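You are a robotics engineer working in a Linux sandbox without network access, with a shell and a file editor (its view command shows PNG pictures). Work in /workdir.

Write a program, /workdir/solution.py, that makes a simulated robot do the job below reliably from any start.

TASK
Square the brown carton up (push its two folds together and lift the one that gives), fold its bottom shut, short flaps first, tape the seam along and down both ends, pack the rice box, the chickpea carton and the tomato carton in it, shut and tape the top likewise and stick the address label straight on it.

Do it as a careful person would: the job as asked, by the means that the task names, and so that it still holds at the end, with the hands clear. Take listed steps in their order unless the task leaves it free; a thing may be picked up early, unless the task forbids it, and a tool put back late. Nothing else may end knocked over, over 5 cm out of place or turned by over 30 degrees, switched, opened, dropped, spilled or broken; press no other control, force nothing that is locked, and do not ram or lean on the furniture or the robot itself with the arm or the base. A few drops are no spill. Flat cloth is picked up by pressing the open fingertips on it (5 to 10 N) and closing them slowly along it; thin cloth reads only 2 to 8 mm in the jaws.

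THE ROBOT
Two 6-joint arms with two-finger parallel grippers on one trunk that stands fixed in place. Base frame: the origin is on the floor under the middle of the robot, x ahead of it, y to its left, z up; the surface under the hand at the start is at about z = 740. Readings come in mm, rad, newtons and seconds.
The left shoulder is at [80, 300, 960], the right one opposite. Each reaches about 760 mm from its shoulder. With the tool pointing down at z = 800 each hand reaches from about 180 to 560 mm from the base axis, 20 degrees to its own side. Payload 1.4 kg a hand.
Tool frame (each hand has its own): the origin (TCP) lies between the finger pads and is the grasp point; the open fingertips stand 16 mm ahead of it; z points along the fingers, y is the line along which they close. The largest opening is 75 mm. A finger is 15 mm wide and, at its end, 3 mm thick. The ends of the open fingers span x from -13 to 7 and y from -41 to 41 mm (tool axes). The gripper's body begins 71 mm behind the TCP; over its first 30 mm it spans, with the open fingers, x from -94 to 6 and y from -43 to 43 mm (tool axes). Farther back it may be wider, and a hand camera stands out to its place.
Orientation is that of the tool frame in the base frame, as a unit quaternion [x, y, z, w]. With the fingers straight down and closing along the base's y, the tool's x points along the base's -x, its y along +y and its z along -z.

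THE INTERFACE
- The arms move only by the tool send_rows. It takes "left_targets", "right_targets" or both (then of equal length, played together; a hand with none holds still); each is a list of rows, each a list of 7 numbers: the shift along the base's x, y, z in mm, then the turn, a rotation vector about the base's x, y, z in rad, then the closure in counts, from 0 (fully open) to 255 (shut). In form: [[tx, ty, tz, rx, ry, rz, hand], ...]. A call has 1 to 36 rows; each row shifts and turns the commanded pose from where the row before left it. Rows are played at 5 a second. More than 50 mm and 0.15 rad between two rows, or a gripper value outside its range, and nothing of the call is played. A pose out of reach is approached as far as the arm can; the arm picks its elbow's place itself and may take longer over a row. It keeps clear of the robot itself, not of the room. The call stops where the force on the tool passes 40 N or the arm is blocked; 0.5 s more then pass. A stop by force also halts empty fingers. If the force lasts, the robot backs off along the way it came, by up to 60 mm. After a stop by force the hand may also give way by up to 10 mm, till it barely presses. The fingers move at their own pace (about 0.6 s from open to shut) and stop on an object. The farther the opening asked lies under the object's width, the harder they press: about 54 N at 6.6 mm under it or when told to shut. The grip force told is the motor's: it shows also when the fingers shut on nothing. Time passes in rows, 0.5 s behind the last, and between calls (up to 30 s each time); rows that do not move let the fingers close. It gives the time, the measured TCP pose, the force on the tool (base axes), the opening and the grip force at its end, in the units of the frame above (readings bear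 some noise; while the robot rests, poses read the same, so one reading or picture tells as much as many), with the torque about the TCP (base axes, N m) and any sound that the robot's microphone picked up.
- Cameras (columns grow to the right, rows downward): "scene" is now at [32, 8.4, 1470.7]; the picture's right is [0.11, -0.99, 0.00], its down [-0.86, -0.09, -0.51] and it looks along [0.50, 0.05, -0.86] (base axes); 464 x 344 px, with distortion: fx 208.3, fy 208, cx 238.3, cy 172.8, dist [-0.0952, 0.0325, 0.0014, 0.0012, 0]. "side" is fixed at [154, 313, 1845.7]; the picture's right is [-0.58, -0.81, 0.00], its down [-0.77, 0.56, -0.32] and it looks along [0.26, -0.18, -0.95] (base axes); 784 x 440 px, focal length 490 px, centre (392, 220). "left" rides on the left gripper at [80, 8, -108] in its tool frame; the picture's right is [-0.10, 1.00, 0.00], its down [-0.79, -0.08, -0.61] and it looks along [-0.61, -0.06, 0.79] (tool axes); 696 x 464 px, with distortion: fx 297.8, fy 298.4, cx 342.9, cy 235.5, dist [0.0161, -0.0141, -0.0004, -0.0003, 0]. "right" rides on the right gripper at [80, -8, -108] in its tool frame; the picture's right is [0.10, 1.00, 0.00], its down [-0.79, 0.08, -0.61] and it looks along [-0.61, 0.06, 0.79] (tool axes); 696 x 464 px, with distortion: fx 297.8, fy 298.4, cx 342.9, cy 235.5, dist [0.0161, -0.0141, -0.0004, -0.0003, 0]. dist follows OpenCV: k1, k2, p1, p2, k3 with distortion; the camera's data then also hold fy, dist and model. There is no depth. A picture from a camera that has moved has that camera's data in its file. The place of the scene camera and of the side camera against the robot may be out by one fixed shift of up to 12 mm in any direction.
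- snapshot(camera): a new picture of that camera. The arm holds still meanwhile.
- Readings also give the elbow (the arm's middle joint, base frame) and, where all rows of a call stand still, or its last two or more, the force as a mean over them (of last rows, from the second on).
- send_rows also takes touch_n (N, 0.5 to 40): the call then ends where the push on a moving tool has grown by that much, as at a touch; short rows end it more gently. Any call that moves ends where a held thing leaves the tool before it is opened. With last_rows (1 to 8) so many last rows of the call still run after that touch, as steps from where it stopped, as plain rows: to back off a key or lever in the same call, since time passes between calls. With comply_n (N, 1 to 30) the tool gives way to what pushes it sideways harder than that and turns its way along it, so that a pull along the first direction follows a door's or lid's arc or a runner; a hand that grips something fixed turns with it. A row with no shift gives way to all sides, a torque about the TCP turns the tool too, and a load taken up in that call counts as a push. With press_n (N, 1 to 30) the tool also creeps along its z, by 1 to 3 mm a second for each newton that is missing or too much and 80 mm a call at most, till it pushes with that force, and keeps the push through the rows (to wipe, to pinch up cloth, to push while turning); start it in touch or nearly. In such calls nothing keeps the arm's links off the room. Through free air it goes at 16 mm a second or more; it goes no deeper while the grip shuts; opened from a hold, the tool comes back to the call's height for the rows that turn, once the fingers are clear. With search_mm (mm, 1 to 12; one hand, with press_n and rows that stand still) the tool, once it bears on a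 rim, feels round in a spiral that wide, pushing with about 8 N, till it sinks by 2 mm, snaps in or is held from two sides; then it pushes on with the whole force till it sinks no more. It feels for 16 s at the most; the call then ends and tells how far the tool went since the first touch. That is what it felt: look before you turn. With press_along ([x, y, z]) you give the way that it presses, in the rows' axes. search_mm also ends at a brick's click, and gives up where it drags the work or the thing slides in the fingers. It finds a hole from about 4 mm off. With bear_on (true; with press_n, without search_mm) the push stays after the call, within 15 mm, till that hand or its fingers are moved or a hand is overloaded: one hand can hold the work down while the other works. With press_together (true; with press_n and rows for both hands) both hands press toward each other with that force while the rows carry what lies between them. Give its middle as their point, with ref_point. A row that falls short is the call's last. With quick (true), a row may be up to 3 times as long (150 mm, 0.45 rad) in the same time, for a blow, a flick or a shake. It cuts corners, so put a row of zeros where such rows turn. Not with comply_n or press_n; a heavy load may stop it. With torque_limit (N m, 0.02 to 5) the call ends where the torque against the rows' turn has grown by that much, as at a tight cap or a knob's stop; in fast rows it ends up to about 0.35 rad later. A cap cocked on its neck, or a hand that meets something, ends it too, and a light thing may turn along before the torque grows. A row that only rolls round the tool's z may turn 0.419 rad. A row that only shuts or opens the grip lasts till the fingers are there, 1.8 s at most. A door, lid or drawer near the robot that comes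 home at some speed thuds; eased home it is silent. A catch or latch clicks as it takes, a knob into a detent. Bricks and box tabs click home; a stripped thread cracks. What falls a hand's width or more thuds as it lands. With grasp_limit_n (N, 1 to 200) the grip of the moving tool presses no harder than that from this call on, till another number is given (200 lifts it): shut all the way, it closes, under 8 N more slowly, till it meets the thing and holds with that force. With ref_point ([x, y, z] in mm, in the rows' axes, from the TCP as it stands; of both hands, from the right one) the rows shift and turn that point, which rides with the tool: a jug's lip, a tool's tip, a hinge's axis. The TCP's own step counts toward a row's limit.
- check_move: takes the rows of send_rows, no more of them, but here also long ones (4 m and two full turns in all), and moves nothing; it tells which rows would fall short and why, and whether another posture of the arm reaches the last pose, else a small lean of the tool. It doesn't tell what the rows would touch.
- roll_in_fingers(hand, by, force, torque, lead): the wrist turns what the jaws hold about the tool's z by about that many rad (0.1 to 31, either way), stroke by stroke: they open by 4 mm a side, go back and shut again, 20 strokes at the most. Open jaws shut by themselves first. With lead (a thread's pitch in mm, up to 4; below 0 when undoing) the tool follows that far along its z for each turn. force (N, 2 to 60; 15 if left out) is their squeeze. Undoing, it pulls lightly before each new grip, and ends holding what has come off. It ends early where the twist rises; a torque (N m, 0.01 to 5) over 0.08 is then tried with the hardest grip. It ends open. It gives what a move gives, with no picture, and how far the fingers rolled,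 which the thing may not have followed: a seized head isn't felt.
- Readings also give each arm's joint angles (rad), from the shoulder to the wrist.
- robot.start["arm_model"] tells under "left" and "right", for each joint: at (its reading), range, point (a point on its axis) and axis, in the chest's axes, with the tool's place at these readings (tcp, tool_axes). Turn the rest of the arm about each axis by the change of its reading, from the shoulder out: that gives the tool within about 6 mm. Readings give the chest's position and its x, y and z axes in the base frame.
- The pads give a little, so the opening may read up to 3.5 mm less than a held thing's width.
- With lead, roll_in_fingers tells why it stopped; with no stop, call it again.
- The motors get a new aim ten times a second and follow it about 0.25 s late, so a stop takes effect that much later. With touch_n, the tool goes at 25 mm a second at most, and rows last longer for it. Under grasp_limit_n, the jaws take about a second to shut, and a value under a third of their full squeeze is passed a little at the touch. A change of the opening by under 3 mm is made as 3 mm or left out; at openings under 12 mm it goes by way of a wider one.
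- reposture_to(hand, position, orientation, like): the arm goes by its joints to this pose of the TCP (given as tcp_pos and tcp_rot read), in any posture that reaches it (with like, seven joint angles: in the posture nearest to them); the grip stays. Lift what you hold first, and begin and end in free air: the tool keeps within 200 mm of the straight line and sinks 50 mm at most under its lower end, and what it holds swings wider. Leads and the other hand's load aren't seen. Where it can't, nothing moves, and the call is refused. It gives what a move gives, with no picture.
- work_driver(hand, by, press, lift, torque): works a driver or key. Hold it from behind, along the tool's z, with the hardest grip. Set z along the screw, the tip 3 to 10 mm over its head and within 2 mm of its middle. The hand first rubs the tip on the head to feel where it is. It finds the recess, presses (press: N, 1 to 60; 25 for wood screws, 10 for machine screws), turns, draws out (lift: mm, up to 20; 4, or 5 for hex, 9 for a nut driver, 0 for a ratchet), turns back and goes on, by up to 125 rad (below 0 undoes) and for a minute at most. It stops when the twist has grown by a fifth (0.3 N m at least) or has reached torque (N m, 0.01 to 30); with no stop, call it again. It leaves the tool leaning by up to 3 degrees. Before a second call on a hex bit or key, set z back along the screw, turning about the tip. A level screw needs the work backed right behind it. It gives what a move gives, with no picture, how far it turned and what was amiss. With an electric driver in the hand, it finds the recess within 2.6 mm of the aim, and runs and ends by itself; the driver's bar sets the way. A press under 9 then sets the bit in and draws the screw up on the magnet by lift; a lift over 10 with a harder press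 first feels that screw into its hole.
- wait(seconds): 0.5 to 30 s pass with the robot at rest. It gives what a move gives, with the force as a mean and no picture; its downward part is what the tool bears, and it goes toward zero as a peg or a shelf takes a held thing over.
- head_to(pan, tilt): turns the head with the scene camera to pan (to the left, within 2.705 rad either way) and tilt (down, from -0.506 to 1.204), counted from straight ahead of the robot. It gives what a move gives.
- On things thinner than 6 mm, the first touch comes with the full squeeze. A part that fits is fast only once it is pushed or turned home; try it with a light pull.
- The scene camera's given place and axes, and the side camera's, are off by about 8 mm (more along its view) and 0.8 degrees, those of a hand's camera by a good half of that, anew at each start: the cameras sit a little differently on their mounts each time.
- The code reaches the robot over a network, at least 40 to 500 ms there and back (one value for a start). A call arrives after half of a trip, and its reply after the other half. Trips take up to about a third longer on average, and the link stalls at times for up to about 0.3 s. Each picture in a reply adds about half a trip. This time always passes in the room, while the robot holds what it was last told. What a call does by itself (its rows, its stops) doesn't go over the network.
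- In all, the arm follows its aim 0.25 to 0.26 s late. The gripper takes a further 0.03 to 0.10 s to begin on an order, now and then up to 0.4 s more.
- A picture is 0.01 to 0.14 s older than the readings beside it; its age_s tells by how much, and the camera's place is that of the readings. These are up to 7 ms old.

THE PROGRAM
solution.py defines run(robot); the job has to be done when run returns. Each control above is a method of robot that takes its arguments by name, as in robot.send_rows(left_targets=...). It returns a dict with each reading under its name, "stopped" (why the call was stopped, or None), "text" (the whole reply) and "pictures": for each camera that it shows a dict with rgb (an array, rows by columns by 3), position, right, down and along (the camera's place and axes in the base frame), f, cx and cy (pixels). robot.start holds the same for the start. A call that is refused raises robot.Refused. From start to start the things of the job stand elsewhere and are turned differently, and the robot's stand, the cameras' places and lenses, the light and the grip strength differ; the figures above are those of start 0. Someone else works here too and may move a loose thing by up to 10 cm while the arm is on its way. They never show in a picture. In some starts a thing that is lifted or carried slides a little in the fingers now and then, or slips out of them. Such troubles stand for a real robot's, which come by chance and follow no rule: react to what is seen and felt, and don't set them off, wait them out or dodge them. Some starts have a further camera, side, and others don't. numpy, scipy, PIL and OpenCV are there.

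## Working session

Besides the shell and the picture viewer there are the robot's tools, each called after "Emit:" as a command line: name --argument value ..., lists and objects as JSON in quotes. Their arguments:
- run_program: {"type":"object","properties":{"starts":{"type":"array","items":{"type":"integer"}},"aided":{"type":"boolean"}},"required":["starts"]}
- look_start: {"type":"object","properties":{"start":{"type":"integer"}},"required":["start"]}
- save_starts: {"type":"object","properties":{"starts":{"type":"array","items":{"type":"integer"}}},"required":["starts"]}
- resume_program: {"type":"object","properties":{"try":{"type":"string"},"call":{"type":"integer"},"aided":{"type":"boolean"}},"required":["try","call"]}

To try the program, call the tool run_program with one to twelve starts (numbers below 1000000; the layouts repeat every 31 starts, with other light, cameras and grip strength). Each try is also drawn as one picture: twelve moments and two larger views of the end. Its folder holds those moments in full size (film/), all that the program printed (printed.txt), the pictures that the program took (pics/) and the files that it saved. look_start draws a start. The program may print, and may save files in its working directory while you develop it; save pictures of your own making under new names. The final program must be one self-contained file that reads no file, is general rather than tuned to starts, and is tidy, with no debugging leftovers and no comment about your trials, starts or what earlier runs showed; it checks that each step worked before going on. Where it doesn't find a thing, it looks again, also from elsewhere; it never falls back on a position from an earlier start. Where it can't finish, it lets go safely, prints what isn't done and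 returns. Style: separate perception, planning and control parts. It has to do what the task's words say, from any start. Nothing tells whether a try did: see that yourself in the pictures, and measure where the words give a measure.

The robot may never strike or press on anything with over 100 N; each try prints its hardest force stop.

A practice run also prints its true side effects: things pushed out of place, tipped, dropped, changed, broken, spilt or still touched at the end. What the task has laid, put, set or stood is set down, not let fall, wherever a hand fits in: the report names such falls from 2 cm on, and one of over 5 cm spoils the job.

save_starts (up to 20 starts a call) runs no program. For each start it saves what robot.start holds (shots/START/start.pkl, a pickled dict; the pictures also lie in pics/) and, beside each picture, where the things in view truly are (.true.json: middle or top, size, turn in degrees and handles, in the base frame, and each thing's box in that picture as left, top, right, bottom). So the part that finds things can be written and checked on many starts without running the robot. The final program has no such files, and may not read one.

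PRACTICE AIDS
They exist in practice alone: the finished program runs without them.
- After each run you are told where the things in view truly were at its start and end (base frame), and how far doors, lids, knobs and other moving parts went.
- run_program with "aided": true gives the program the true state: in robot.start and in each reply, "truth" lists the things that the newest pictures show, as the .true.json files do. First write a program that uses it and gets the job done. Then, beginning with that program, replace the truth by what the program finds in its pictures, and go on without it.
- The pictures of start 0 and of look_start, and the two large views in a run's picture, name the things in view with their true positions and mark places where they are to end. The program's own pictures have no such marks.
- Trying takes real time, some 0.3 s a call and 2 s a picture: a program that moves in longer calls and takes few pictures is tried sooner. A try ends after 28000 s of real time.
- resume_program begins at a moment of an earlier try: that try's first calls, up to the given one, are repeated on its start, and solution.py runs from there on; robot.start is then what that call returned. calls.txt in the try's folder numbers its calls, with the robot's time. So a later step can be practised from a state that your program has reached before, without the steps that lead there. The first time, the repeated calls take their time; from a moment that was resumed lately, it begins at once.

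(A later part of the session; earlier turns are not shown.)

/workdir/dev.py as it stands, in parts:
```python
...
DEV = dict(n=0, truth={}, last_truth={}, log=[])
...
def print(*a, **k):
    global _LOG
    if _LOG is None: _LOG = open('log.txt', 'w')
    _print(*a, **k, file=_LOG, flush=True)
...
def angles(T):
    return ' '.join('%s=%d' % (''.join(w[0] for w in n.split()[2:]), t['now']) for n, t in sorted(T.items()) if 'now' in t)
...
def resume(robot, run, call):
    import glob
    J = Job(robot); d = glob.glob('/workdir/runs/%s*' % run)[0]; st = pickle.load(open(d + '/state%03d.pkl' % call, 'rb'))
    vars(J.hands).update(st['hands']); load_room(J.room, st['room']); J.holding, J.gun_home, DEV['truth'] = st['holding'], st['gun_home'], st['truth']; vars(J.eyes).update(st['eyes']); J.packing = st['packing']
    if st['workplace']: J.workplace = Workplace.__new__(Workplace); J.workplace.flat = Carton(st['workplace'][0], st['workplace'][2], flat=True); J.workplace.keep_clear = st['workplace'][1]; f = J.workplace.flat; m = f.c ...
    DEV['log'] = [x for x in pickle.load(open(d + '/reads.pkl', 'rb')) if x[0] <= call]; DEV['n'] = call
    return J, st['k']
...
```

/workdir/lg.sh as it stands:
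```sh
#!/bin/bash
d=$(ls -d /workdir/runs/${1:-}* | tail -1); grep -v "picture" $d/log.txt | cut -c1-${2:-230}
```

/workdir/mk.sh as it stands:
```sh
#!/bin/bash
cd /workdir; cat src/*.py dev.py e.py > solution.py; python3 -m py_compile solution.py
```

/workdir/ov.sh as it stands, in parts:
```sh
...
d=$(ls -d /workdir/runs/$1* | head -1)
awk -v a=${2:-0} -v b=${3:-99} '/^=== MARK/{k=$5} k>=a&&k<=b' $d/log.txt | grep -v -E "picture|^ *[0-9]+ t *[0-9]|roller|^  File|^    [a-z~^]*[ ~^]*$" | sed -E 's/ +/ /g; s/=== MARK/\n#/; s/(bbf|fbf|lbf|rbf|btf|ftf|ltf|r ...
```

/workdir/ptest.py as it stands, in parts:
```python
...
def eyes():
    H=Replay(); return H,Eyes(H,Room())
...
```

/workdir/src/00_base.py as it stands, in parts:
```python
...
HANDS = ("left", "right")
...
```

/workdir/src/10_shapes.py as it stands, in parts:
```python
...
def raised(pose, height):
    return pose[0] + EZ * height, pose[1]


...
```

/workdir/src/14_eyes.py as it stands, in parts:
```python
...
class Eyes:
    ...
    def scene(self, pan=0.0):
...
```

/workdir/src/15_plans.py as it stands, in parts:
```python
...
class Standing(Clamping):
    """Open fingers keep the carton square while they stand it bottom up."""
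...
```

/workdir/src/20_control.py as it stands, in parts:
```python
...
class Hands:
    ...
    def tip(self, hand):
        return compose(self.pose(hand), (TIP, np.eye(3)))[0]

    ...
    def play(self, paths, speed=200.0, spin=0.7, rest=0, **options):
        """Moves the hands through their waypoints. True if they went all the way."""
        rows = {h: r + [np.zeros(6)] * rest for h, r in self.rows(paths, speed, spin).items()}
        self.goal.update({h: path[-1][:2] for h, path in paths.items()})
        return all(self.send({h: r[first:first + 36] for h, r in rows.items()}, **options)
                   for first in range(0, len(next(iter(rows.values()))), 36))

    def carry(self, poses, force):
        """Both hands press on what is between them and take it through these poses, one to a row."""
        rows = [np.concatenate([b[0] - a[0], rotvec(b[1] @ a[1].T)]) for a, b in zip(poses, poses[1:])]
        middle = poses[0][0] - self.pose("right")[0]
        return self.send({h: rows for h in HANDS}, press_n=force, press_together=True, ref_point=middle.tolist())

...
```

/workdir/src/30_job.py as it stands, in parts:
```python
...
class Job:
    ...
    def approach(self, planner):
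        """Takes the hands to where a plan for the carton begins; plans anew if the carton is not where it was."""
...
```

Emit:
resume_program --try "063_start133" --call 68 --aided true

```text
start 133: the program ran to its end; ended at 143 s after 20 calls; force stops 0; side effects: kit carton right is still touched; kit carton left is still touched; picture: runs/066_start133/film.png
truly, at the start (base frame, mm): brown carton middle [501.0, 55.0, 742.0], turned -85.0 degrees; rice box middle [412.0, 443.0, 760.0], turned -109.0 degrees; brown carton inside top [456.0, 51.0, 828.0], turned -85.0 degrees; chickpea carton middle [510.0, 291.0, 761.0], turned -141.0 degrees; tomato carton middle [519.0, -503.0, 759.0], turned -177.0 degrees; address label middle [689.0, 317.0, 815.0], turned -101.0 degrees; brown carton back bottom flap middle [423.0, -123.0, 752.0], turned to 0.0 degrees (shut 90.0, open 0.0); brown carton front bottom flap middle [407.0, 46.0, 742.0], turned to 0.0 degrees (shut 90.0, open 0.0); brown carton left bottom flap middle [408.0, 82.0, 749.0], turned to 0.0 degrees (shut 90.0, open 0.0); brown carton back wall middle [516.0, -115.0, 752.0], turned to 178.0 degrees (shut 90.0, open 0.0); brown carton left wall middle [498.0, 90.0, 749.0], turned to 2.0 degrees (shut 90.0, open 0.0); brown carton back top flap middle [609.0, -106.0, 752.0], turned to 0.0 degrees (shut 90.0, open 0.0); brown carton front top flap middle [594.0, 63.0, 742.0], turned to 0.0 degrees (shut 90.0, open 0.0); brown carton left top flap middle [587.0, 98.0, 749.0], turned to 0.0 degrees (shut 90.0, open 0.0); red tape gun middle [583.0, -340.0, 769.0], turned 12.0 degrees
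truly, at the end (base frame, mm): brown carton middle [479.0, 17.0, 828.0], turned -92.0 degrees; rice box middle [412.0, 443.0, 760.0], turned -109.0 degrees; brown carton inside top [435.0, 23.0, 915.0], turned -92.0 degrees; chickpea carton middle [557.0, 373.0, 761.0], turned -74.0 degrees; tomato carton middle [519.0, -503.0, 759.0], turned -177.0 degrees; address label middle [689.0, 317.0, 815.0], turned -101.0 degrees; brown carton right wall middle [475.0, -105.0, 921.0], turned to 86.8 degrees (shut 90.0, open 0.0); brown carton left wall middle [484.0, 138.0, 909.0], turned to 86.8 degrees (shut 90.0, open 0.0); brown carton left top flap middle [574.0, 135.0, 908.0], turned to 0.0 degrees (shut 90.0, open 0.0); brown carton right top flap middle [565.0, -109.0, 920.0], turned to -0.0 degrees (shut 90.0, open 0.0); brown carton right bottom flap middle [385.0, -102.0, 922.0], turned to -0.0 degrees (shut 90.0, open 0.0); brown carton left bottom flap middle [394.0, 141.0, 910.0], turned to 0.0 degrees (shut 90.0, open 0.0); brown carton back wall middle [481.0, 16.0, 1002.0], turned to 93.2 degrees (shut 90.0, open 0.0); brown carton front top flap middle [572.0, 13.0, 827.0], turned to 0.6 degrees (shut 90.0, open 0.0); brown carton back top flap middle [574.0, 13.0, 1001.0], turned to 0.0 degrees (shut 90.0, open 0.0); brown carton back bottom flap middle [387.0, 20.0, 1003.0], turned to 0.0 degrees (shut 90.0, open 0.0)
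truly, parts that move: brown carton back bottom flap turns from 90 (shut) to 0 (open) degrees: 0 at the start, 0 to 0 on the way, 0 at the end; brown carton front bottom flap turns from 90 (shut) to 0 (open) degrees: 0 at the start, 0 to 0.1 on the way, 0.1 at the end; brown carton left bottom flap turns from 90 (shut) to 0 (open) degrees: 0 at the start, 0 to 0 on the way, 0 at the end; brown carton back wall turns from 90 (shut) to 0 (open) degrees: 178 at the start, 90.5 to 178 on the way, 93.2 at the end; brown carton left wall turns from 90 (shut) to 0 (open) degrees: 2 at the start, 2 to 89.5 on the way, 86.8 at the end; brown carton back top flap turns from 90 (shut) to 0 (open) degrees: 0 at the start, 0 to 0 on the way, 0 at the end; brown carton front top flap turns from 90 (shut) to 0 (open) degrees: 0 at the start, 0 to 0.6 on the way, 0.6 at the end; brown carton left top flap turns from 90 (shut) to 0 (open) degrees: 0 at the start, 0 to 0 on the way, 0 at the end
```

```bash
cd /workdir && ./lg.sh 066 330 | sed -E 's/(bbf|fbf|lbf|rbf|btf|ftf|ltf|rtf)=-?[0-2]\b ?//g; s/array//g; s/e\[0. 0. 0.\] r\[0 0 0\]//g' | tail -16
```

```text
 73 t133.6 | l [481 161 834]  F[0 10 6] o59.7 | r [468 -124 832]  F[-1 -7 2] o59.7 
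    {'': ([476, 18, 742], None), 'right wall': ([474, -104, 829], 89.5), 'left wall': ([478, 140, 829], 89.5), 'back wall': ([476, 17, 915], 90.5)} [([482.7, 145.3, 833.4]), ([ 471.5, -108.8,  831.1])]
 75 t135.2 | l [484 160 845]  F[2 10 -2] o60.3 | r [469 -125 849]  F[0 -10  0] o59.7 
    {'': ([477, 17, 753], None), 'right wall': ([475, -105, 844], 87.6), 'left wall': ([482, 138, 837], 87.6), 'back wall': ([480, 16, 927], 92.4)} [([485.8, 143.8, 843.3]), ([ 472.4, -109.3,  847.7])]
 77 t136.5 | l [485 159 856]  F[2 9 -2] o60.3 | r [470 -125 861]  F[-1 -10 -2] o59.7 
    {'': ([478, 17, 765], None), 'right wall': ([475, -105, 856], 87.4), 'left wall': ([483, 138, 847], 87.4), 'back wall': ([480, 16, 938], 92.6)} [([487.2, 143.5, 854.4]), ([ 472.7, -109. ,  859.8])]
 79 t137.8 | l [484 159 868]  F[1 10 -2] o60.3 | r [470 -125 873]  F[-1 -11 -2] o59.7 
    {'': ([477, 17, 776], None), 'right wall': ([475, -105, 868], 87.3), 'left wall': ([483, 138, 858], 87.3), 'back wall': ([481, 16, 950], 92.7)} [([486.7, 143.2, 865.8]), ([ 472.7, -109.4,  871.8])]
 81 t139.0 | l [485 159 879]  F[1 10 -3] o60.3 | r [470 -125 886]  F[0 -10  0] o59.7 
    {'': ([478, 17, 788], None), 'right wall': ([475, -105, 881], 86.9), 'left wall': ([484, 138, 869], 86.9), 'back wall': ([481, 16, 962], 93.1)} [([487.5, 143.2, 877.6]), ([ 473.1, -108.9,  884.1])]
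 83 t140.3 | l [485 159 890]  F[1 10 -2] o60.3 | r [470 -124 898]  F[0 -10 -2] o59.7 
    {'': ([478, 17, 800], None), 'right wall': ([475, -105, 893], 86.8), 'left wall': ([484, 138, 881], 86.8), 'back wall': ([481, 16, 974], 93.2)} [([487.4, 143.1, 888.6]), ([ 472.9, -108.9,  896.3])]
 85 t141.6 | l [485 159 903]  F[3 11 -3] o60.3 | r [469 -124 910]  F[0 -12  0] o59.7 
    {'': ([478, 17, 812], None), 'right wall': ([475, -105, 905], 86.9), 'left wall': ([484, 138, 893], 86.9), 'back wall': ([481, 16, 986], 93.1)} [([487.2, 143.1, 901.3]), ([ 472.6, -108.8,  908.2])]
 87 t143.0 | l [485 158 919]  F[2 10 -2] o60.3 | r [470 -124 926]  F[0 -10 -1] o59.7 
    {'': ([479, 17, 828], None), 'right wall': ([475, -105, 921], 86.8), 'left wall': ([484, 138, 909], 86.8), 'back wall': ([481, 16, 1002], 93.2)} [([487.3, 142.5, 916.8]), ([ 472.9, -108.9,  924.9])]
```

```bash
cd /workdir && cat > e.py <<'E'
def exp(robot):
    J, k = resume(robot, '063_start133', 68); H, room = J.hands, J.room
    Standing.LIFT = 36
    plan = J.approach(lambda: Standing(room, J.workplace.standing))
    start, end = plan.ends
    def look():
        J.eyes.scene(); T = DEV['last_truth']
        print('   ', {n[13:]: (np.array(t['centre']).astype(int).tolist(), t.get('now')) for n, t in T.items() if n.startswith('brown carton') and 'flap' not in n and 'inside' not in n}, [H.tip(h) for h in HANDS], angles(T))
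    H.play(plan.paths, speed=60)
    way = [start] * 8 + [raised(start, z) for z in (7, 16, 26)] + plan.way + [raised(end, k) for k in (26, 16, 9, 4, 0, -2, -4)]
    for a, b in ((0, 8), (7, 15), (14, 18), (17, 21), (20, 24), (23, 27), (26, 30), (29, 37)):
        H.carry(way[a:b], 10); look()
E
./mk.sh
```

```text
(no output)
```

Emit:
resume_program --try "063_start133" --call 68 --aided true

```text
start 133: the program ran to its end; ended at 144 s after 20 calls; force stops 0; side effects: kit carton right top is still touched; kit carton left is still touched; picture: runs/067_start133/film.png
truly, at the start (base frame, mm): brown carton middle [501.0, 55.0, 742.0], turned -85.0 degrees; rice box middle [412.0, 443.0, 760.0], turned -109.0 degrees; brown carton inside top [456.0, 51.0, 828.0], turned -85.0 degrees; chickpea carton middle [510.0, 291.0, 761.0], turned -141.0 degrees; tomato carton middle [519.0, -503.0, 759.0], turned -177.0 degrees; address label middle [689.0, 317.0, 815.0], turned -101.0 degrees; brown carton back bottom flap middle [423.0, -123.0, 752.0], turned to 0.0 degrees (shut 90.0, open 0.0); brown carton front bottom flap middle [407.0, 46.0, 742.0], turned to 0.0 degrees (shut 90.0, open 0.0); brown carton left bottom flap middle [408.0, 82.0, 749.0], turned to 0.0 degrees (shut 90.0, open 0.0); brown carton back wall middle [516.0, -115.0, 752.0], turned to 178.0 degrees (shut 90.0, open 0.0); brown carton left wall middle [498.0, 90.0, 749.0], turned to 2.0 degrees (shut 90.0, open 0.0); brown carton back top flap middle [609.0, -106.0, 752.0], turned to 0.0 degrees (shut 90.0, open 0.0); brown carton front top flap middle [594.0, 63.0, 742.0], turned to 0.0 degrees (shut 90.0, open 0.0); brown carton left top flap middle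 [587.0, 98.0, 749.0], turned to 0.0 degrees (shut 90.0, open 0.0); red tape gun middle [583.0, -340.0, 769.0], turned 12.0 degrees
truly, at the end (base frame, mm): rice box middle [412.0, 443.0, 760.0], turned -109.0 degrees; brown carton inside top [370.0, 182.0, 869.0], turned -102.0 degrees; chickpea carton middle [557.0, 373.0, 761.0], turned -74.0 degrees; tomato carton middle [519.0, -503.0, 759.0], turned -177.0 degrees; address label middle [689.0, 317.0, 815.0], turned -101.0 degrees; brown carton right top flap middle [454.0, -63.0, 875.0], turned to 0.0 degrees (shut 90.0, open 0.0); brown carton back top flap middle [466.0, -30.0, 867.0], turned to 0.3 degrees (shut 90.0, open 0.0); brown carton right wall middle [366.0, -44.0, 875.0], turned to 2.0 degrees (shut 90.0, open 0.0); brown carton front top flap middle [498.0, 119.0, 790.0], turned to 0.3 degrees (shut 90.0, open 0.0); brown carton back wall middle [374.0, -10.0, 867.0], turned to 178.0 degrees (shut 90.0, open 0.0); brown carton left top flap middle [501.0, 153.0, 782.0], turned to -0.0 degrees (shut 90.0, open 0.0); brown carton left wall middle [413.0, 173.0, 782.0], turned to 2.0 degrees (shut 90.0, open 0.0); brown carton front bottom flap middle [314.0, 158.0, 790.0], turned to 0.3 degrees (shut 90.0, open 0.0); brown carton right bottom flap middle [279.0, -25.0, 875.0], turned to -0.0 degrees (shut 90.0, open 0.0); brown carton left bottom flap middle [326.0, 192.0, 782.0], turned to -0.0 degrees (shut 90.0, open 0.0); brown carton back bottom flap middle [282.0, 10.0, 867.0], turned to 0.1 degrees (shut 90.0, open 0.0)
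truly, parts that move: brown carton back bottom flap turns from 90 (shut) to 0 (open) degrees: 0 at the start, 0 to 0.1 on the way, 0.1 at the end; brown carton front bottom flap turns from 90 (shut) to 0 (open) degrees: 0 at the start, 0 to 0.5 on the way, 0.3 at the end; brown carton left bottom flap turns from 90 (shut) to 0 (open) degrees: 0 at the start, 0 to 0 on the way, -0 at the end; brown carton back wall turns from 90 (shut) to 0 (open) degrees: 178 at the start, 90.8 to 178 on the way, 178 at the end; brown carton left wall turns from 90 (shut) to 0 (open) degrees: 2 at the start, 2 to 89.2 on the way, 2 at the end; brown carton back top flap turns from 90 (shut) to 0 (open) degrees: 0 at the start, 0 to 0.3 on the way, 0.3 at the end; brown carton front top flap turns from 90 (shut) to 0 (open) degrees: 0 at the start, 0 to 1.2 on the way, 0.3 at the end; brown carton left top flap turns from 90 (shut) to 0 (open) degrees: 0 at the start, 0 to 0 on the way, -0 at the end
```

```bash
cd /workdir && ./lg.sh 067 330 | sed -E 's/(bbf|fbf|lbf|rbf|btf|ftf|ltf|rtf)=-?[0-2]\b ?//g; s/array//g; s/e\[0. 0. 0.\] r\[0 0 0\]//g' | tail -16
```

```text
 73 t133.5 | l [481 161 834]  F[-2 12 7] o60.0 | r [469 -124 832]  F[0 -7 2] o59.7 
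    {'': ([476, 19, 742], None), 'right wall': ([474, -104, 829], 89.2), 'left wall': ([479, 139, 829], 89.2), 'back wall': ([476, 17, 915], 90.8)} [([483.1, 145.2, 833.3]), ([ 472.1, -108.4,  831.2])] bw=90 lw=89 rw=89
 75 t135.7 | l [477 157 891]  F[3 12 -3] o60.0 | r [464 -127 898]  F[0 -12  0] o59.7 
    {'': ([447, 17, 807], None), 'right wall': ([469, -108, 894], 86.8), 'left wall': ([474, 136, 887], 86.8), 'back wall': ([495, 12, 973], 93.2)} [([479.1, 141. , 888.4]), ([ 467.3, -111.6,  895.5])] bw=93 lw=86 rw=86
 77 t136.9 | l [468 154 913]  F[0 11 -2] o60.0 | r [460 -130 920]  F[-2 -12 -1] o59.7 
    {'': ([420, 15, 841], None), 'right wall': ([464, -111, 917], 86.9), 'left wall': ([465, 133, 914], 86.9), 'back wall': ([509, 8, 990], 93.1)} [([469. , 138.4, 910.2]), ([ 461.8, -114.1,  917.7])] bw=93 lw=86 rw=86
 79 t138.2 | l [456 145 930]  F[-1 0 0] o60.3 | r [452 -128 934]  F[0 0 -1] o59.7 
    {'': ([442, 31, 770], None), 'right wall': ([448, -99, 884], 67.8), 'left wall': ([437, 137, 828], 67.8), 'back wall': ([443, 7, 942], 112.2)} [([455.8, 129.7, 927.1]), ([ 453.6, -112.6,  931. ])] bw=112 lw=67 rw=67
 81 t139.5 | l [449 135 938]  F[2 2 1] o60.3 | r [446 -122 938]  F[-2 -1 1] o59.7 
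    {'': ([428, 51, 773], None), 'right wall': ([438, -87, 888], 60.3), 'left wall': ([424, 148, 827], 60.3), 'back wall': ([433, 10, 941], 119.7)} [([448.7, 118.9, 935.2]), ([ 446. , -106.6,  934.7])] bw=119 lw=60 rw=60
 83 t140.8 | l [441 126 935]  F[2 2 1] o60.3 | r [440 -119 932]  F[-2 -1 -1] o59.7 
    {'': ([418, 77, 780], None), 'right wall': ([431, -75, 895], 45.4), 'left wall': ([411, 156, 821], 45.4), 'back wall': ([425, 4, 936], 134.6)} [([440.1, 109.8, 932.4]), ([ 439.2, -103.2,  929.3])] bw=134 lw=45 rw=45
 85 t142.0 | l [432 114 918]  F[2 1 1] o60.3 | r [434 -112 912]  F[-2 0 -1] o59.7 
    {'': ([400, 126, 780], None), 'right wall': ([357, -38, 884], 30.2), 'back wall': ([372, 20, 912], 149.8), 'left wall': ([415, 184, 809], 30.2)} [([431.1,  97.7, 915.5]), ([432.9, -96.7, 909.2])] bw=149 lw=30 rw=30
 87 t144.2 | l [434 97 882]  F[1 6 11] o59.7 | r [435 -94 871]  F[0 -4 -3] o59.4 
    {'': ([406, 138, 790], None), 'right wall': ([366, -44, 875], 2.0), 'back wall': ([374, -10, 867], 178.0), 'left wall': ([413, 173, 782], 2.0)} [([432.9,  81.2, 880.4]), ([433.5, -78.3, 868.6])] bw=178 lw=2 rw=2
```

```bash
cd /workdir; awk '/^=== MARK/{k=$5} k==6' runs/063_start144/log.txt | sed -n 18,42p | cut -c1-220;  echo; awk '/^=== MARK/{k=$5} k==13' runs/063_start148/log.txt | grep -v picture | sed -n 26,90p | sed -E 's/(bbf|fbf|lbf|rbf|bw|lw|rw)=-?[0-9]+ ?//g' | cut -c1-200
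```

```text
    plan Taking 1.0
135 t303.2 | r [420 -644 839] e[-1.9 -0.6 1.2] r[0 0 0] F[-2 2 -1] o60.5 
136 picture right
   saw tape [ 446 -626   31] [0.82, 0.86] ERR [-6.4 -8.8  2.6] 3
137 t305.0 | r [416 -664 815] e[-0.1 0.3 -2.1] r[0 0 0] F[1 -1 -1] o60.5 
138 picture right
   saw tape [ 443 -627   31] [0.64, 0.8] ERR [-9.  -9.6  0.5] 2
139 t307.2 | r [413 -664 764] e[0.8 -0.3 2. ] r[0 0 0] F[1 -1 0] o60.5 
140 t309.2 | r [413 -664 764] e[1.6 -0.7 2.5] r[0 0 0] F[-2 2 1] o22.1 
141 t310.8 | r [419 -662 840] e[-4.7 -3.2 -4.8] r[-1 2 0] F[0 -1 -5] o21.8 
    plan Taping 0.62
142 t318.5 | r [504 -415 1007] e[-1.8 -0.4 -15.2] r[1 4 0] F[-2 0 -5] o21.8 
143 t320.0 | r [505 -415 964] e[-2.9  1.7 -15.8] r[1 3 0] F[0 -1 -4] o21.8 
     roller [-210.7    0.7 -156.8] off [-4.  0. 10.]
144 t322.5 | r [502 -411 919] e[0. 0. 0.] r[0 0 0] F[1 -1 0] o21.8 TOUCH1r
     roller [-201.7    3.5 -182.2] off [-4.  0. 10.]
145 picture scene
     ROLLER seen [-192.7    6.5 -175.8] 0.56 true [-196.9    6.6 -174.7] carton off [ 4.  -1.5] -0.2
146 t326.0 | r [497 -385 1128] e[-1.7 -0.8 -13.4] r[-1 3 0] F[0 1 -6] o21.8 
     roller [-187.7    3.1   12.9] off [-4.  -3.   3.5]
147 t331.4 | l [456 -50 1018] e[0.2 0.9 0.5] r[0 0 0] F[-1 0 1] o74.8 
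148 t335.0 | l [443 -33 917] e[21.5 -17.4 26.7] r[-5 -7 -2] F[-2 3 19] o74.8 
149 t336.8 | r [495 -363 1122] e[0. 0. 0.] r[0 0 0] F[-1 0 0] o0.0 heard: thud ; stopped in row 3 (right hand): the held thing left the tool; the commanded pose is now the measured one
!!! Dropped('the right hand lost what it held')
150 t339.0 | l [470 -42 1001] e[22. -17.1 26.5] r[-5 -7 -2] F[-2 1 -1] o74.8 

321 t689.0 | r [399 -675 841] e[1.2 1. -0.9] r[0 0 0] F[1 -2 0] o59.8 
322 t693.7 | r [230 -520 990] e[-1.5 -0.2 1. ] r[0 0 0] F[1 -1 1] o59.8 
   saw tape [ 466 -624   30] [0.85] ERR [ 5.  -0.2 -0. ] 1
   C=0 tip 270 [ 463.2 -113.6] 96.8  (50.0, 50.0) (4610 0.77 0.95) ERR [5.7 2. ] -0.1 miss 2 btf=52 rtf=88 
    plan Taking 0.59
325 t700.4 | r [435 -661 839] e[1. -1.2 0.6] r[0 0 0] F[2 -1 0] o59.8 
   saw tape [ 456 -619   32] [0.55, 0.8] ERR [-5.   4.7 -2.2] 3
327 t701.8 | r [427 -657 810] e[-0.4 1.4 -2.2] r[0 1 -1] F[1 -1 1] o59.8 
   saw tape [ 456 -619   32] [0.57, 0.79] ERR [-4.9  4.7 -3.5] 3
329 t703.7 | r [427 -657 761] e[-0. -1.2 2. ] r[0 0 0] F[-2 1 1] o59.8 
330 t705.7 | r [427 -657 761] e[0.8 -1.7 2. ] r[0 0 0] F[0 1 2] o21.8 
331 t707.4 | r [433 -655 836] e[-5.8 -3.8 -5.4] r[-1 2 0] F[2 -3 -4] o21.8 
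    plan Taping 0.81
332 t715.0 | r [507 -416 1006] e[-1.8 -0.6 -14.9] r[1 4 0] F[1 0 -5] o21.8 
333 t716.4 | r [507 -416 964] e[-4.4  1.9 -17.2] r[1 3 0] F[0 0 -2] o21.8 
     roller [-209.9   -0.3  -74.8] off [-4.  0. 10.]
334 t718.9 | r [503 -413 910] e[0. 0. 0.] r[0 0 0] F[1 0 -1] o21.8 TOUCH1r
     roller [-203.1   -1.2 -108.1] off [-4.  0. 10.]
     ROLLER seen [-200.1    3.3  -92.5] 1.14 true [-198.1    6.4  -90.6] carton off [-0.8 -5.5] 0.1
336 t721.3 | r [499 -386 1034] e[-1.9  0.6 -13. ] r[-1 3 0] F[1 0 -5] o21.8 
     roller [-186.8    3.1   12.5] off [-4.  -4.5 -5.6]
337 t726.6 | l [456 -51 934] e[-0.  0.2 1.4] r[0 0 0] F[0 1 -1] o74.6 
338 t730.0 | l [441 -33 834] e[18.6 -19.  22.2] r[-6 -5 -1] F[-2 2 15] o74.2 
339 t731.2 | r [496 -363 1025] e[-2.2  0.7 -14.7] r[-1 3 0] F[0 0 -3] o21.8 
     roller [-163.     3.     1.9] off [-4.  -4.5 -5.6]
     ROLLER seen [-158.5   -0.     1.9] 0.91 true [-159.     4.1    1. ] carton off [-0.8 -5.1] 0.1
341 t733.2 | r [499 -363 965] e[-1.9 -0.1 -13.5] r[-1 3 0] F[0 0 -3] o21.8 
     roller [-164.2    4.   -57.6] off [-4.  -1.5 -5.6]
342 t735.0 | r [496 -335 966] e[-1.8 -1.3 -15.4] r[-1 3 0] F[1 -1 -5] o21.8 
     roller [-137.6    4.7  -58.7] off [-4.  -1.5 -5.6]
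343 t736.5 | r [491 -325 956] e[2.5 -18.2 -6.8] r[-7 0 -4] F[1 -4 -4] o21.8 heard: rip
     roller [-125.5   -1.   -54.1] off [-12.1  -1.5  -5.6]
344 t740.3 | r [490 -315 1006] e[2.9 -21.  -7.6] r[-9 0 -5] F[0 -6 -5] o21.8 heard: snap, rip, rip
     roller [-133.7    1.4   -8.2] off [-2.2 -1.5 -5.6]
345 t745.5 | r [488 -321 999] e[-3.  -4.4 -11.1] r[-2 2 0] F[0 0 -4] o21.8 
     roller [-138.7  -25.7  -24.4] off [-2.2 -1.5 -5.6]
     ROLLER seen [-126.7  -40.7   12. ] 0.97 true [-134.5  -16.7  -26.7] carton off [-0.8 -5.1] 0.1
347 t750.9 | r [485 -190 976] e[-3.8 -34.4 -12.1] r[-13  2 -5] F[2 -10 -4] o22.1 heard: snap, rip
     roller [-127.2  -43.7  -23.9] off [ -2.2  13.5 -42. ]
   peek [-0.8 -5.1] 0.1 tilt 90 btf=90 ftf=84 ltf=90 rtf=90
349 t752.7 | l [456 -52 916] e[0.4 0.2 -1.8] r[0 0 0] F[-1 0 -1] o74.6 
350 t757.8 | l [230 520 990] e[0.7 0.6 1.1] r[1 0 0] F[0 1 1] o74.6 
351 t761.8 | r [469 -11 934] e[-1. -10.6 -2.2] r[-3 1 -2] F[0 -5 -1] o21.8 heard: snap
     roller [-39.3 -10.5  -6.1] off [ -2.2  13.5 -42. ]
     ROLLER seen [-28.8 -13.5  12. ] 1.21 true [-218.1   16.8  -52. ] carton off [172.3   3.9] 0.2
353 t764.4 | r [466 44 917] e[0.9 -11.2  3.1] r[-3 0 -2] F[0 -4 -1] o21.8 
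     roller [16.4 -6.9 -1. ] off [ -2.2  16.5 -60.1]
354 t767.6 | r [465 45 910] e[0.3 -11.  1.9] r[-2 0 -2] F[-2 -6 0] o21.8 
     roller [ 26.3  -9.5 -16.5] off [ -2.2  16.5 -60.1]
   NO RIP
     ROLLER seen [ 39.8 -17.   12. ] 0.86 true [-216.1   19.1  -82.3] carton off [236.    1.5] 1.4
356 t771.0 | r [465 119 850] e[4.6 -12.5 34.6] r[3 -4 -3] F[-2 -12 15] o21.8 
     roller [72.7  5.4  8.8] off [ -2.2  24.  -88.7]
357 t775.5 | r [464 120 844] e[4.8 -10.8 38.7] r[3 -5 -3] F[-3 -11 18] o21.8 
     roller [85.   7.  -3.7] off [ -2.2  24.  -88.7]
   NO RIP
     ROLLER seen [97.  7. 12.] 0.23 true [-269.1    6.8  -90.9] carton off [341.5  20.6] 6.0
359 t778.1 | r [466 152 898] e[0. 0. 0.] r[0 0 0] F[0 -2 7] o21.8 stopped in row 10 (right hand): FORCE 42 N
     roller [124.   26.9  32.2] off [  -2.2   24.  -104.4]
360 t781.0 | r [468 149 892] e[0. 0. 0.] r[0 0 0] F[0 -1 9] o21.8 stopped in row 12 (right hand): FORCE 45 N
     roller [137.3  40.1  12.1] off [  -2.2   24.  -104.4]
   NO RIP
     ROLLER seen [132.8  25.1  12. ] 1.16 true [-261.1   27.7  -88.9] carton off [389.6  35.2] 5.6
362 t787.6 | l [517 -138 892] e[-0.2 1.3 -0.5] r[0 0 0] F[-2 2 0] o0.0 
363 t790.6 | l [482 -104 807] e[0.2 -0.9 2.2] r[0 0 -1] F[0 0 0] o0.0 
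```

```bash
cd /workdir && for s in 148 126; do awk '/^=== MARK/{k=$5} k==6' runs/063_start$s/log.txt | awk '/plan Taping/{f=1} f' | grep -v picture | sed -E 's/(lbf|rbf|bw|lw|rw|ltf|rtf)=-?[0-9]+ ?//g; s/ o2[12]\.[0-9]//; s/ +/ /g; s/r\[[-0-9 ]+\]//' | tr '\n' '~' | sed 's/~ roller/ roller/g' | tr '~' '\n' | cut -c1-190 | sed -n 4,$([ $s = 148 ] && echo 46 || echo 19)p; echo; done
```

```text
133 t283.9 | r [508 -415 926] e[-1.9 0.8 -11.6]  F[-1 1 -1]  roller [-211.1 4.3 -190.8] off [-4. 0. 10.]
 ROLLER seen [-211.1 7.3 -175.8] 0.78 true [-206.1 13.8 -174.2] carton off [-1.3 -5.6] -0.3
135 t286.9 | r [500 -385 1119] e[-1.1 0.7 -18.7]  F[1 -1 -4]  roller [-180.9 0. 10.1] off [-4. -3. -5.1]
136 t292.2 | l [453 -51 1018] e[-1.6 1.4 0.7]  F[-1 1 0] o74.9 
137 t295.6 | l [439 -34 917] e[15.2 -19.6 22.7]  F[-2 3 16] o74.6 
138 t296.8 | r [498 -362 1110] e[-1.5 0.7 -20.3]  F[0 -1 -3]  roller [-157.8 0.3 -0.6] off [-4. -3. -5.1]
 ROLLER seen [-153.3 -2.7 -0.6] 1.03 true [-153.9 5.6 -1.3] carton off [-1.3 -5.6] -0.3
140 t298.8 | r [501 -362 1049] e[-2.7 1. -18.4]  F[0 -1 -5]  roller [-157.8 -0.1 -59.2] off [-4. 0. -5.1]
141 t300.6 | r [498 -334 1050] e[-0.9 -3.3 -18.5]  F[2 -2 -5]  roller [-137.2 3.7 -59.9] off [-4. 0. -5.1]
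142 t302.1 | r [493 -323 1041] e[2.2 -20.7 -12.7]  F[0 -4 -3]  roller [-125.7 -2.4 -58.1] off [-11.7 0. -5.1]
143 t305.9 | r [491 -314 1090] e[3.7 -25.2 -14.8]  F[1 -7 -5] heard: rip, rip roller [-134. -0.9 -12.7] off [-2. 0. -5.1]
144 t311.1 | r [490 -320 1083] e[2. 0.8 19.4]  F[0 0 6] heard: rip roller [-118.5 0.1 11.7] off [-2. 0. -5.1]
 ROLLER seen [-118.5 6.1 12. ] 1.24 true [-114.4 11.9 13.7] carton off [-1. -8.1] -0.3
146 t315.7 | r [466 -191 1095] e[4.9 -0.6 28.6]  F[-1 -1 8] heard: rip, rip roller [-46. 3.4 14.7] off [-2. -6. -5.4]
 peek [-1. -8.5] -0.3 tilt 90 bbf=89 btf=0 fbf=90 ftf=2 
148 t317.5 | l [453 -52 999] e[2.4 -1.6 -1.3]  F[1 -1 1] o74.9 
149 t322.5 | l [230 520 990] e[-0.2 1.3 0.9]  F[0 1 1] o74.9 
150 t326.6 | r [446 -12 1054] e[0.3 1.2 14.7]  F[0 1 7] heard: rip roller [-34.2 7.7 17.5] off [-2. -6. -5.4]
 ROLLER seen [-37.2 12.2 12. ] 1.18 true [-34.4 12.4 13.9] carton off [-1.4 -4.6] -0.3
152 t329.0 | r [435 42 1061] e[0.7 -7.2 5.2]  F[0 -2 4] heard: rip roller [ 9.4 -1.3 13.2] off [ -2. -10.5 0.1]
 ROLLER seen [ 6.4 -2.8 12. ] 1.29 true [ 7.3 -1.1 13.1] carton off [-1.3 -5.6] -0.3
154 t332.1 | r [426 124 1006] e[-1.7 -6.1 2.1]  F[0 -2 5] heard: rip roller [57.5 -4.9 12.9] off [-2. -9. 1.4]
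 ROLLER seen [53. -1.9 12. ] 1.35 true [53.7 -1.5 13.1] carton off [-1.3 -5.6] -0.3
156 t335.1 | r [415 180 939] e[-1.5 -1.7 2.3]  F[0 -2 6] heard: rip roller [107.2 -4.2 10.5] off [ -2. -12. 2.3]
 ROLLER seen [102.7 -2.7 12. ] 1.29 true [102.9 -4.4 13.2] carton off [-1.3 -5.7] -0.4
158 t342.8 | l [515 -137 975] e[-0. -1.5 1.1]  F[-2 2 -1] o0.0 
159 t345.8 | l [483 -105 890] e[29.1 -28.1 42. ]  F[0 1 15] o0.0 heard: rip
160 t346.8 | r [412 187 938] e[-0.5 -1.6 2.4]  F[0 -2 5]  roller [115.1 -2.4 10.1] off [ -2. -13.5 0.8]
161 t349.2 | r [409 218 936] e[-1. -0.6 -9.8]  F[-1 -1 -2]  roller [147.6 -1.3 -21.6] off [ -2. -13.5 0.8]
162 t350.7 | r [411 200 936] e[-3.9 7.2 -11.6]  F[0 6 -5] heard: rip roller [137.5 3.8 -22.5] off [ -2. -13.5 0.8]
163 t351.7 | r [411 196 934] e[-1.9 10.3 -8.9]  F[-1 3 -3]  roller [129.1 -8.5 -21.5] off [ 6.1 -13.5 0.8]
164 t353.5 | r [413 183 927] e[-3.4 13.2 -9.1]  F[0 6 -4] heard: rip roller [129.1 -7.3 -53.4] off [ -0.4 -13.5 0.8]
165 t354.9 | r [410 211 930] e[-2.1 -0.7 -10.1]  F[1 3 -5]  roller [145.5 -3.1 -60.9] off [ -0.4 -13.5 0.8]
166 t356.8 | l [515 -137 975] e[-0.6 -0.1 -1.7]  F[-1 0 0] o0.0 
167 t362.6 | l [230 520 990] e[1. 0.8 0.3]  F[1 0 0] o0.0 
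168 t365.8 | r [423 110 1197] e[-1.9 0.8 -14.7]  F[-2 -2 -6] heard: snap roller [194.5 -2.1 66.9] off [ -0.4 -13.5 0.8]
169 t374.5 | r [538 -624 937] e[-6.4 1. -6.2]  F[3 -4 -4] 
170 t376.5 | r [441 -662 835] e[-5.7 -2.7 -3.7]  F[-3 3 -5] 
171 t377.9 | r [442 -662 782] e[-6. -2.2 -5.1]  F[-1 0 -4] 
172 t379.5 | r [434 -665 762] e[0. 0. 0.]  F[-2 0 2] TOUCH1r
 rests -1.9999969079922266
173 t381.1 | r [434 -665 762] e[0.2 0.5 -0.4]  F[0 0 -1] o59.8 
174 t382.3 | r [436 -664 839] e[2.2 1.2 0. ]  F[-1 2 0] o59.8 

119 t284.2 | r [503 -408 918] e[0. 0. 0.]  F[1 0 -1] TOUCH1r roller [-201.8 3.5 -183.5] off [-4. 0. 10.]
 ROLLER seen [-194.3 8. -175.8] 0.7 true [-197.2 9.7 -174.1] carton off [ 1.3 -2.1] -0.5
121 t287.8 | r [496 -381 1126] e[-1.1 -3. -13.6]  F[-1 0 -5]  roller [-190.2 3. 12.4] off [-4. -4.5 2.2]
122 t293.4 | l [452 -47 1018] e[-2. -1.7 3.9]  F[-3 1 -1] o74.5 
123 t297.0 | l [439 -30 918] e[26.2 -15.2 25.5]  F[-2 3 20] o74.5 
124 t298.4 | r [493 -358 1117] e[-1.1 -1.4 -14.7]  F[2 0 -4]  roller [-165.6 2.2 2.1] off [-4. -4.5 2.2]
 ROLLER seen [-161.1 -3.8 2.1] 1.01 true [-166. -13.1 -1.5] carton off [ 1.2 11.3] -0.6
126 t300.9 | r [499 -358 1057] e[-0.7 -0.2 -14.2]  F[0 1 -4]  roller [-164.6 3.7 -57.5] off [-4. 1.5 2.2]
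127 t302.8 | r [496 -330 1058] e[-1.4 -1.2 -16.2]  F[1 0 -5]  roller [-137.6 3.9 -58.5] off [-4. 1.5 2.2]
128 t304.4 | r [492 -320 1049] e[2.2 -16.6 -9.3]  F[0 -4 -5]  roller [-122.9 -4. -54.5] off [-12.1 1.5 2.2]
129 t308.4 | r [490 -307 1099] e[5.4 -21.9 -14. ]  F[0 -5 -5]  roller [-133.5 0.7 -12.1] off [0.5 1.5 2.2]
130 t314.2 | r [487 -298 1096] e[7.7 -28.7 -13.6]  F[0 -6 -5]  roller [-127.1 -2.9 -12. ] off [0.5 1.5 2.2]
 NO RIP
131 t319.9 | r [488 -313 1089] e[-1. -1.8 -14.1]  F[0 0 -5]  roller [-133.8 -25.7 -26.8] off [0.5 1.5 2.2]
 ROLLER seen [-115.8 -46.7 12. ] 0.77 true [-138. -27.5 -31.2] carton off [ 5.8 11. ] -4.4
133 t325.9 | r [491 -182 1064] e[-3.3 -34.2 -19.8]  F[-2 -9 -4]  roller [-118.3 -47.3 -32. ] off [ 0.5 22.5 -36.6]
```

```bash
cd /workdir && wc -l src/*.py dev.py e.py && cat e.py | head -60 && cat mk.sh
```

```text
   133 src/00_base.py
   174 src/05_camera.py
   138 src/10_shapes.py
   163 src/12_things.py
   290 src/14_eyes.py
   550 src/15_plans.py
   153 src/20_control.py
   593 src/30_job.py
    16 src/40_run.py
   149 dev.py
    12 e.py
  2371 total
def exp(robot):
    J, k = resume(robot, '063_start133', 68); H, room = J.hands, J.room
    Standing.LIFT = 36
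    plan = J.approach(lambda: Standing(room, J.workplace.standing))
    start, end = plan.ends
    def look():
        J.eyes.scene(); T = DEV['last_truth']
        print('   ', {n[13:]: (np.array(t['centre']).astype(int).tolist(), t.get('now')) for n, t in T.items() if n.startswith('brown carton') and 'flap' not in n and 'inside' not in n}, [H.tip(h) for h in HANDS], angles(T))
    H.play(plan.paths, speed=60)
    way = [start] * 8 + [raised(start, z) for z in (7, 16, 26)] + plan.way + [raised(end, k) for k in (26, 16, 9, 4, 0, -2, -4)]
    for a, b in ((0, 8), (7, 15), (14, 18), (17, 21), (20, 24), (23, 27), (26, 30), (29, 37)):
        H.carry(way[a:b], 10); look()
#!/bin/bash
cd /workdir; cat src/*.py dev.py e.py > solution.py; python3 -m py_compile solution.py
```

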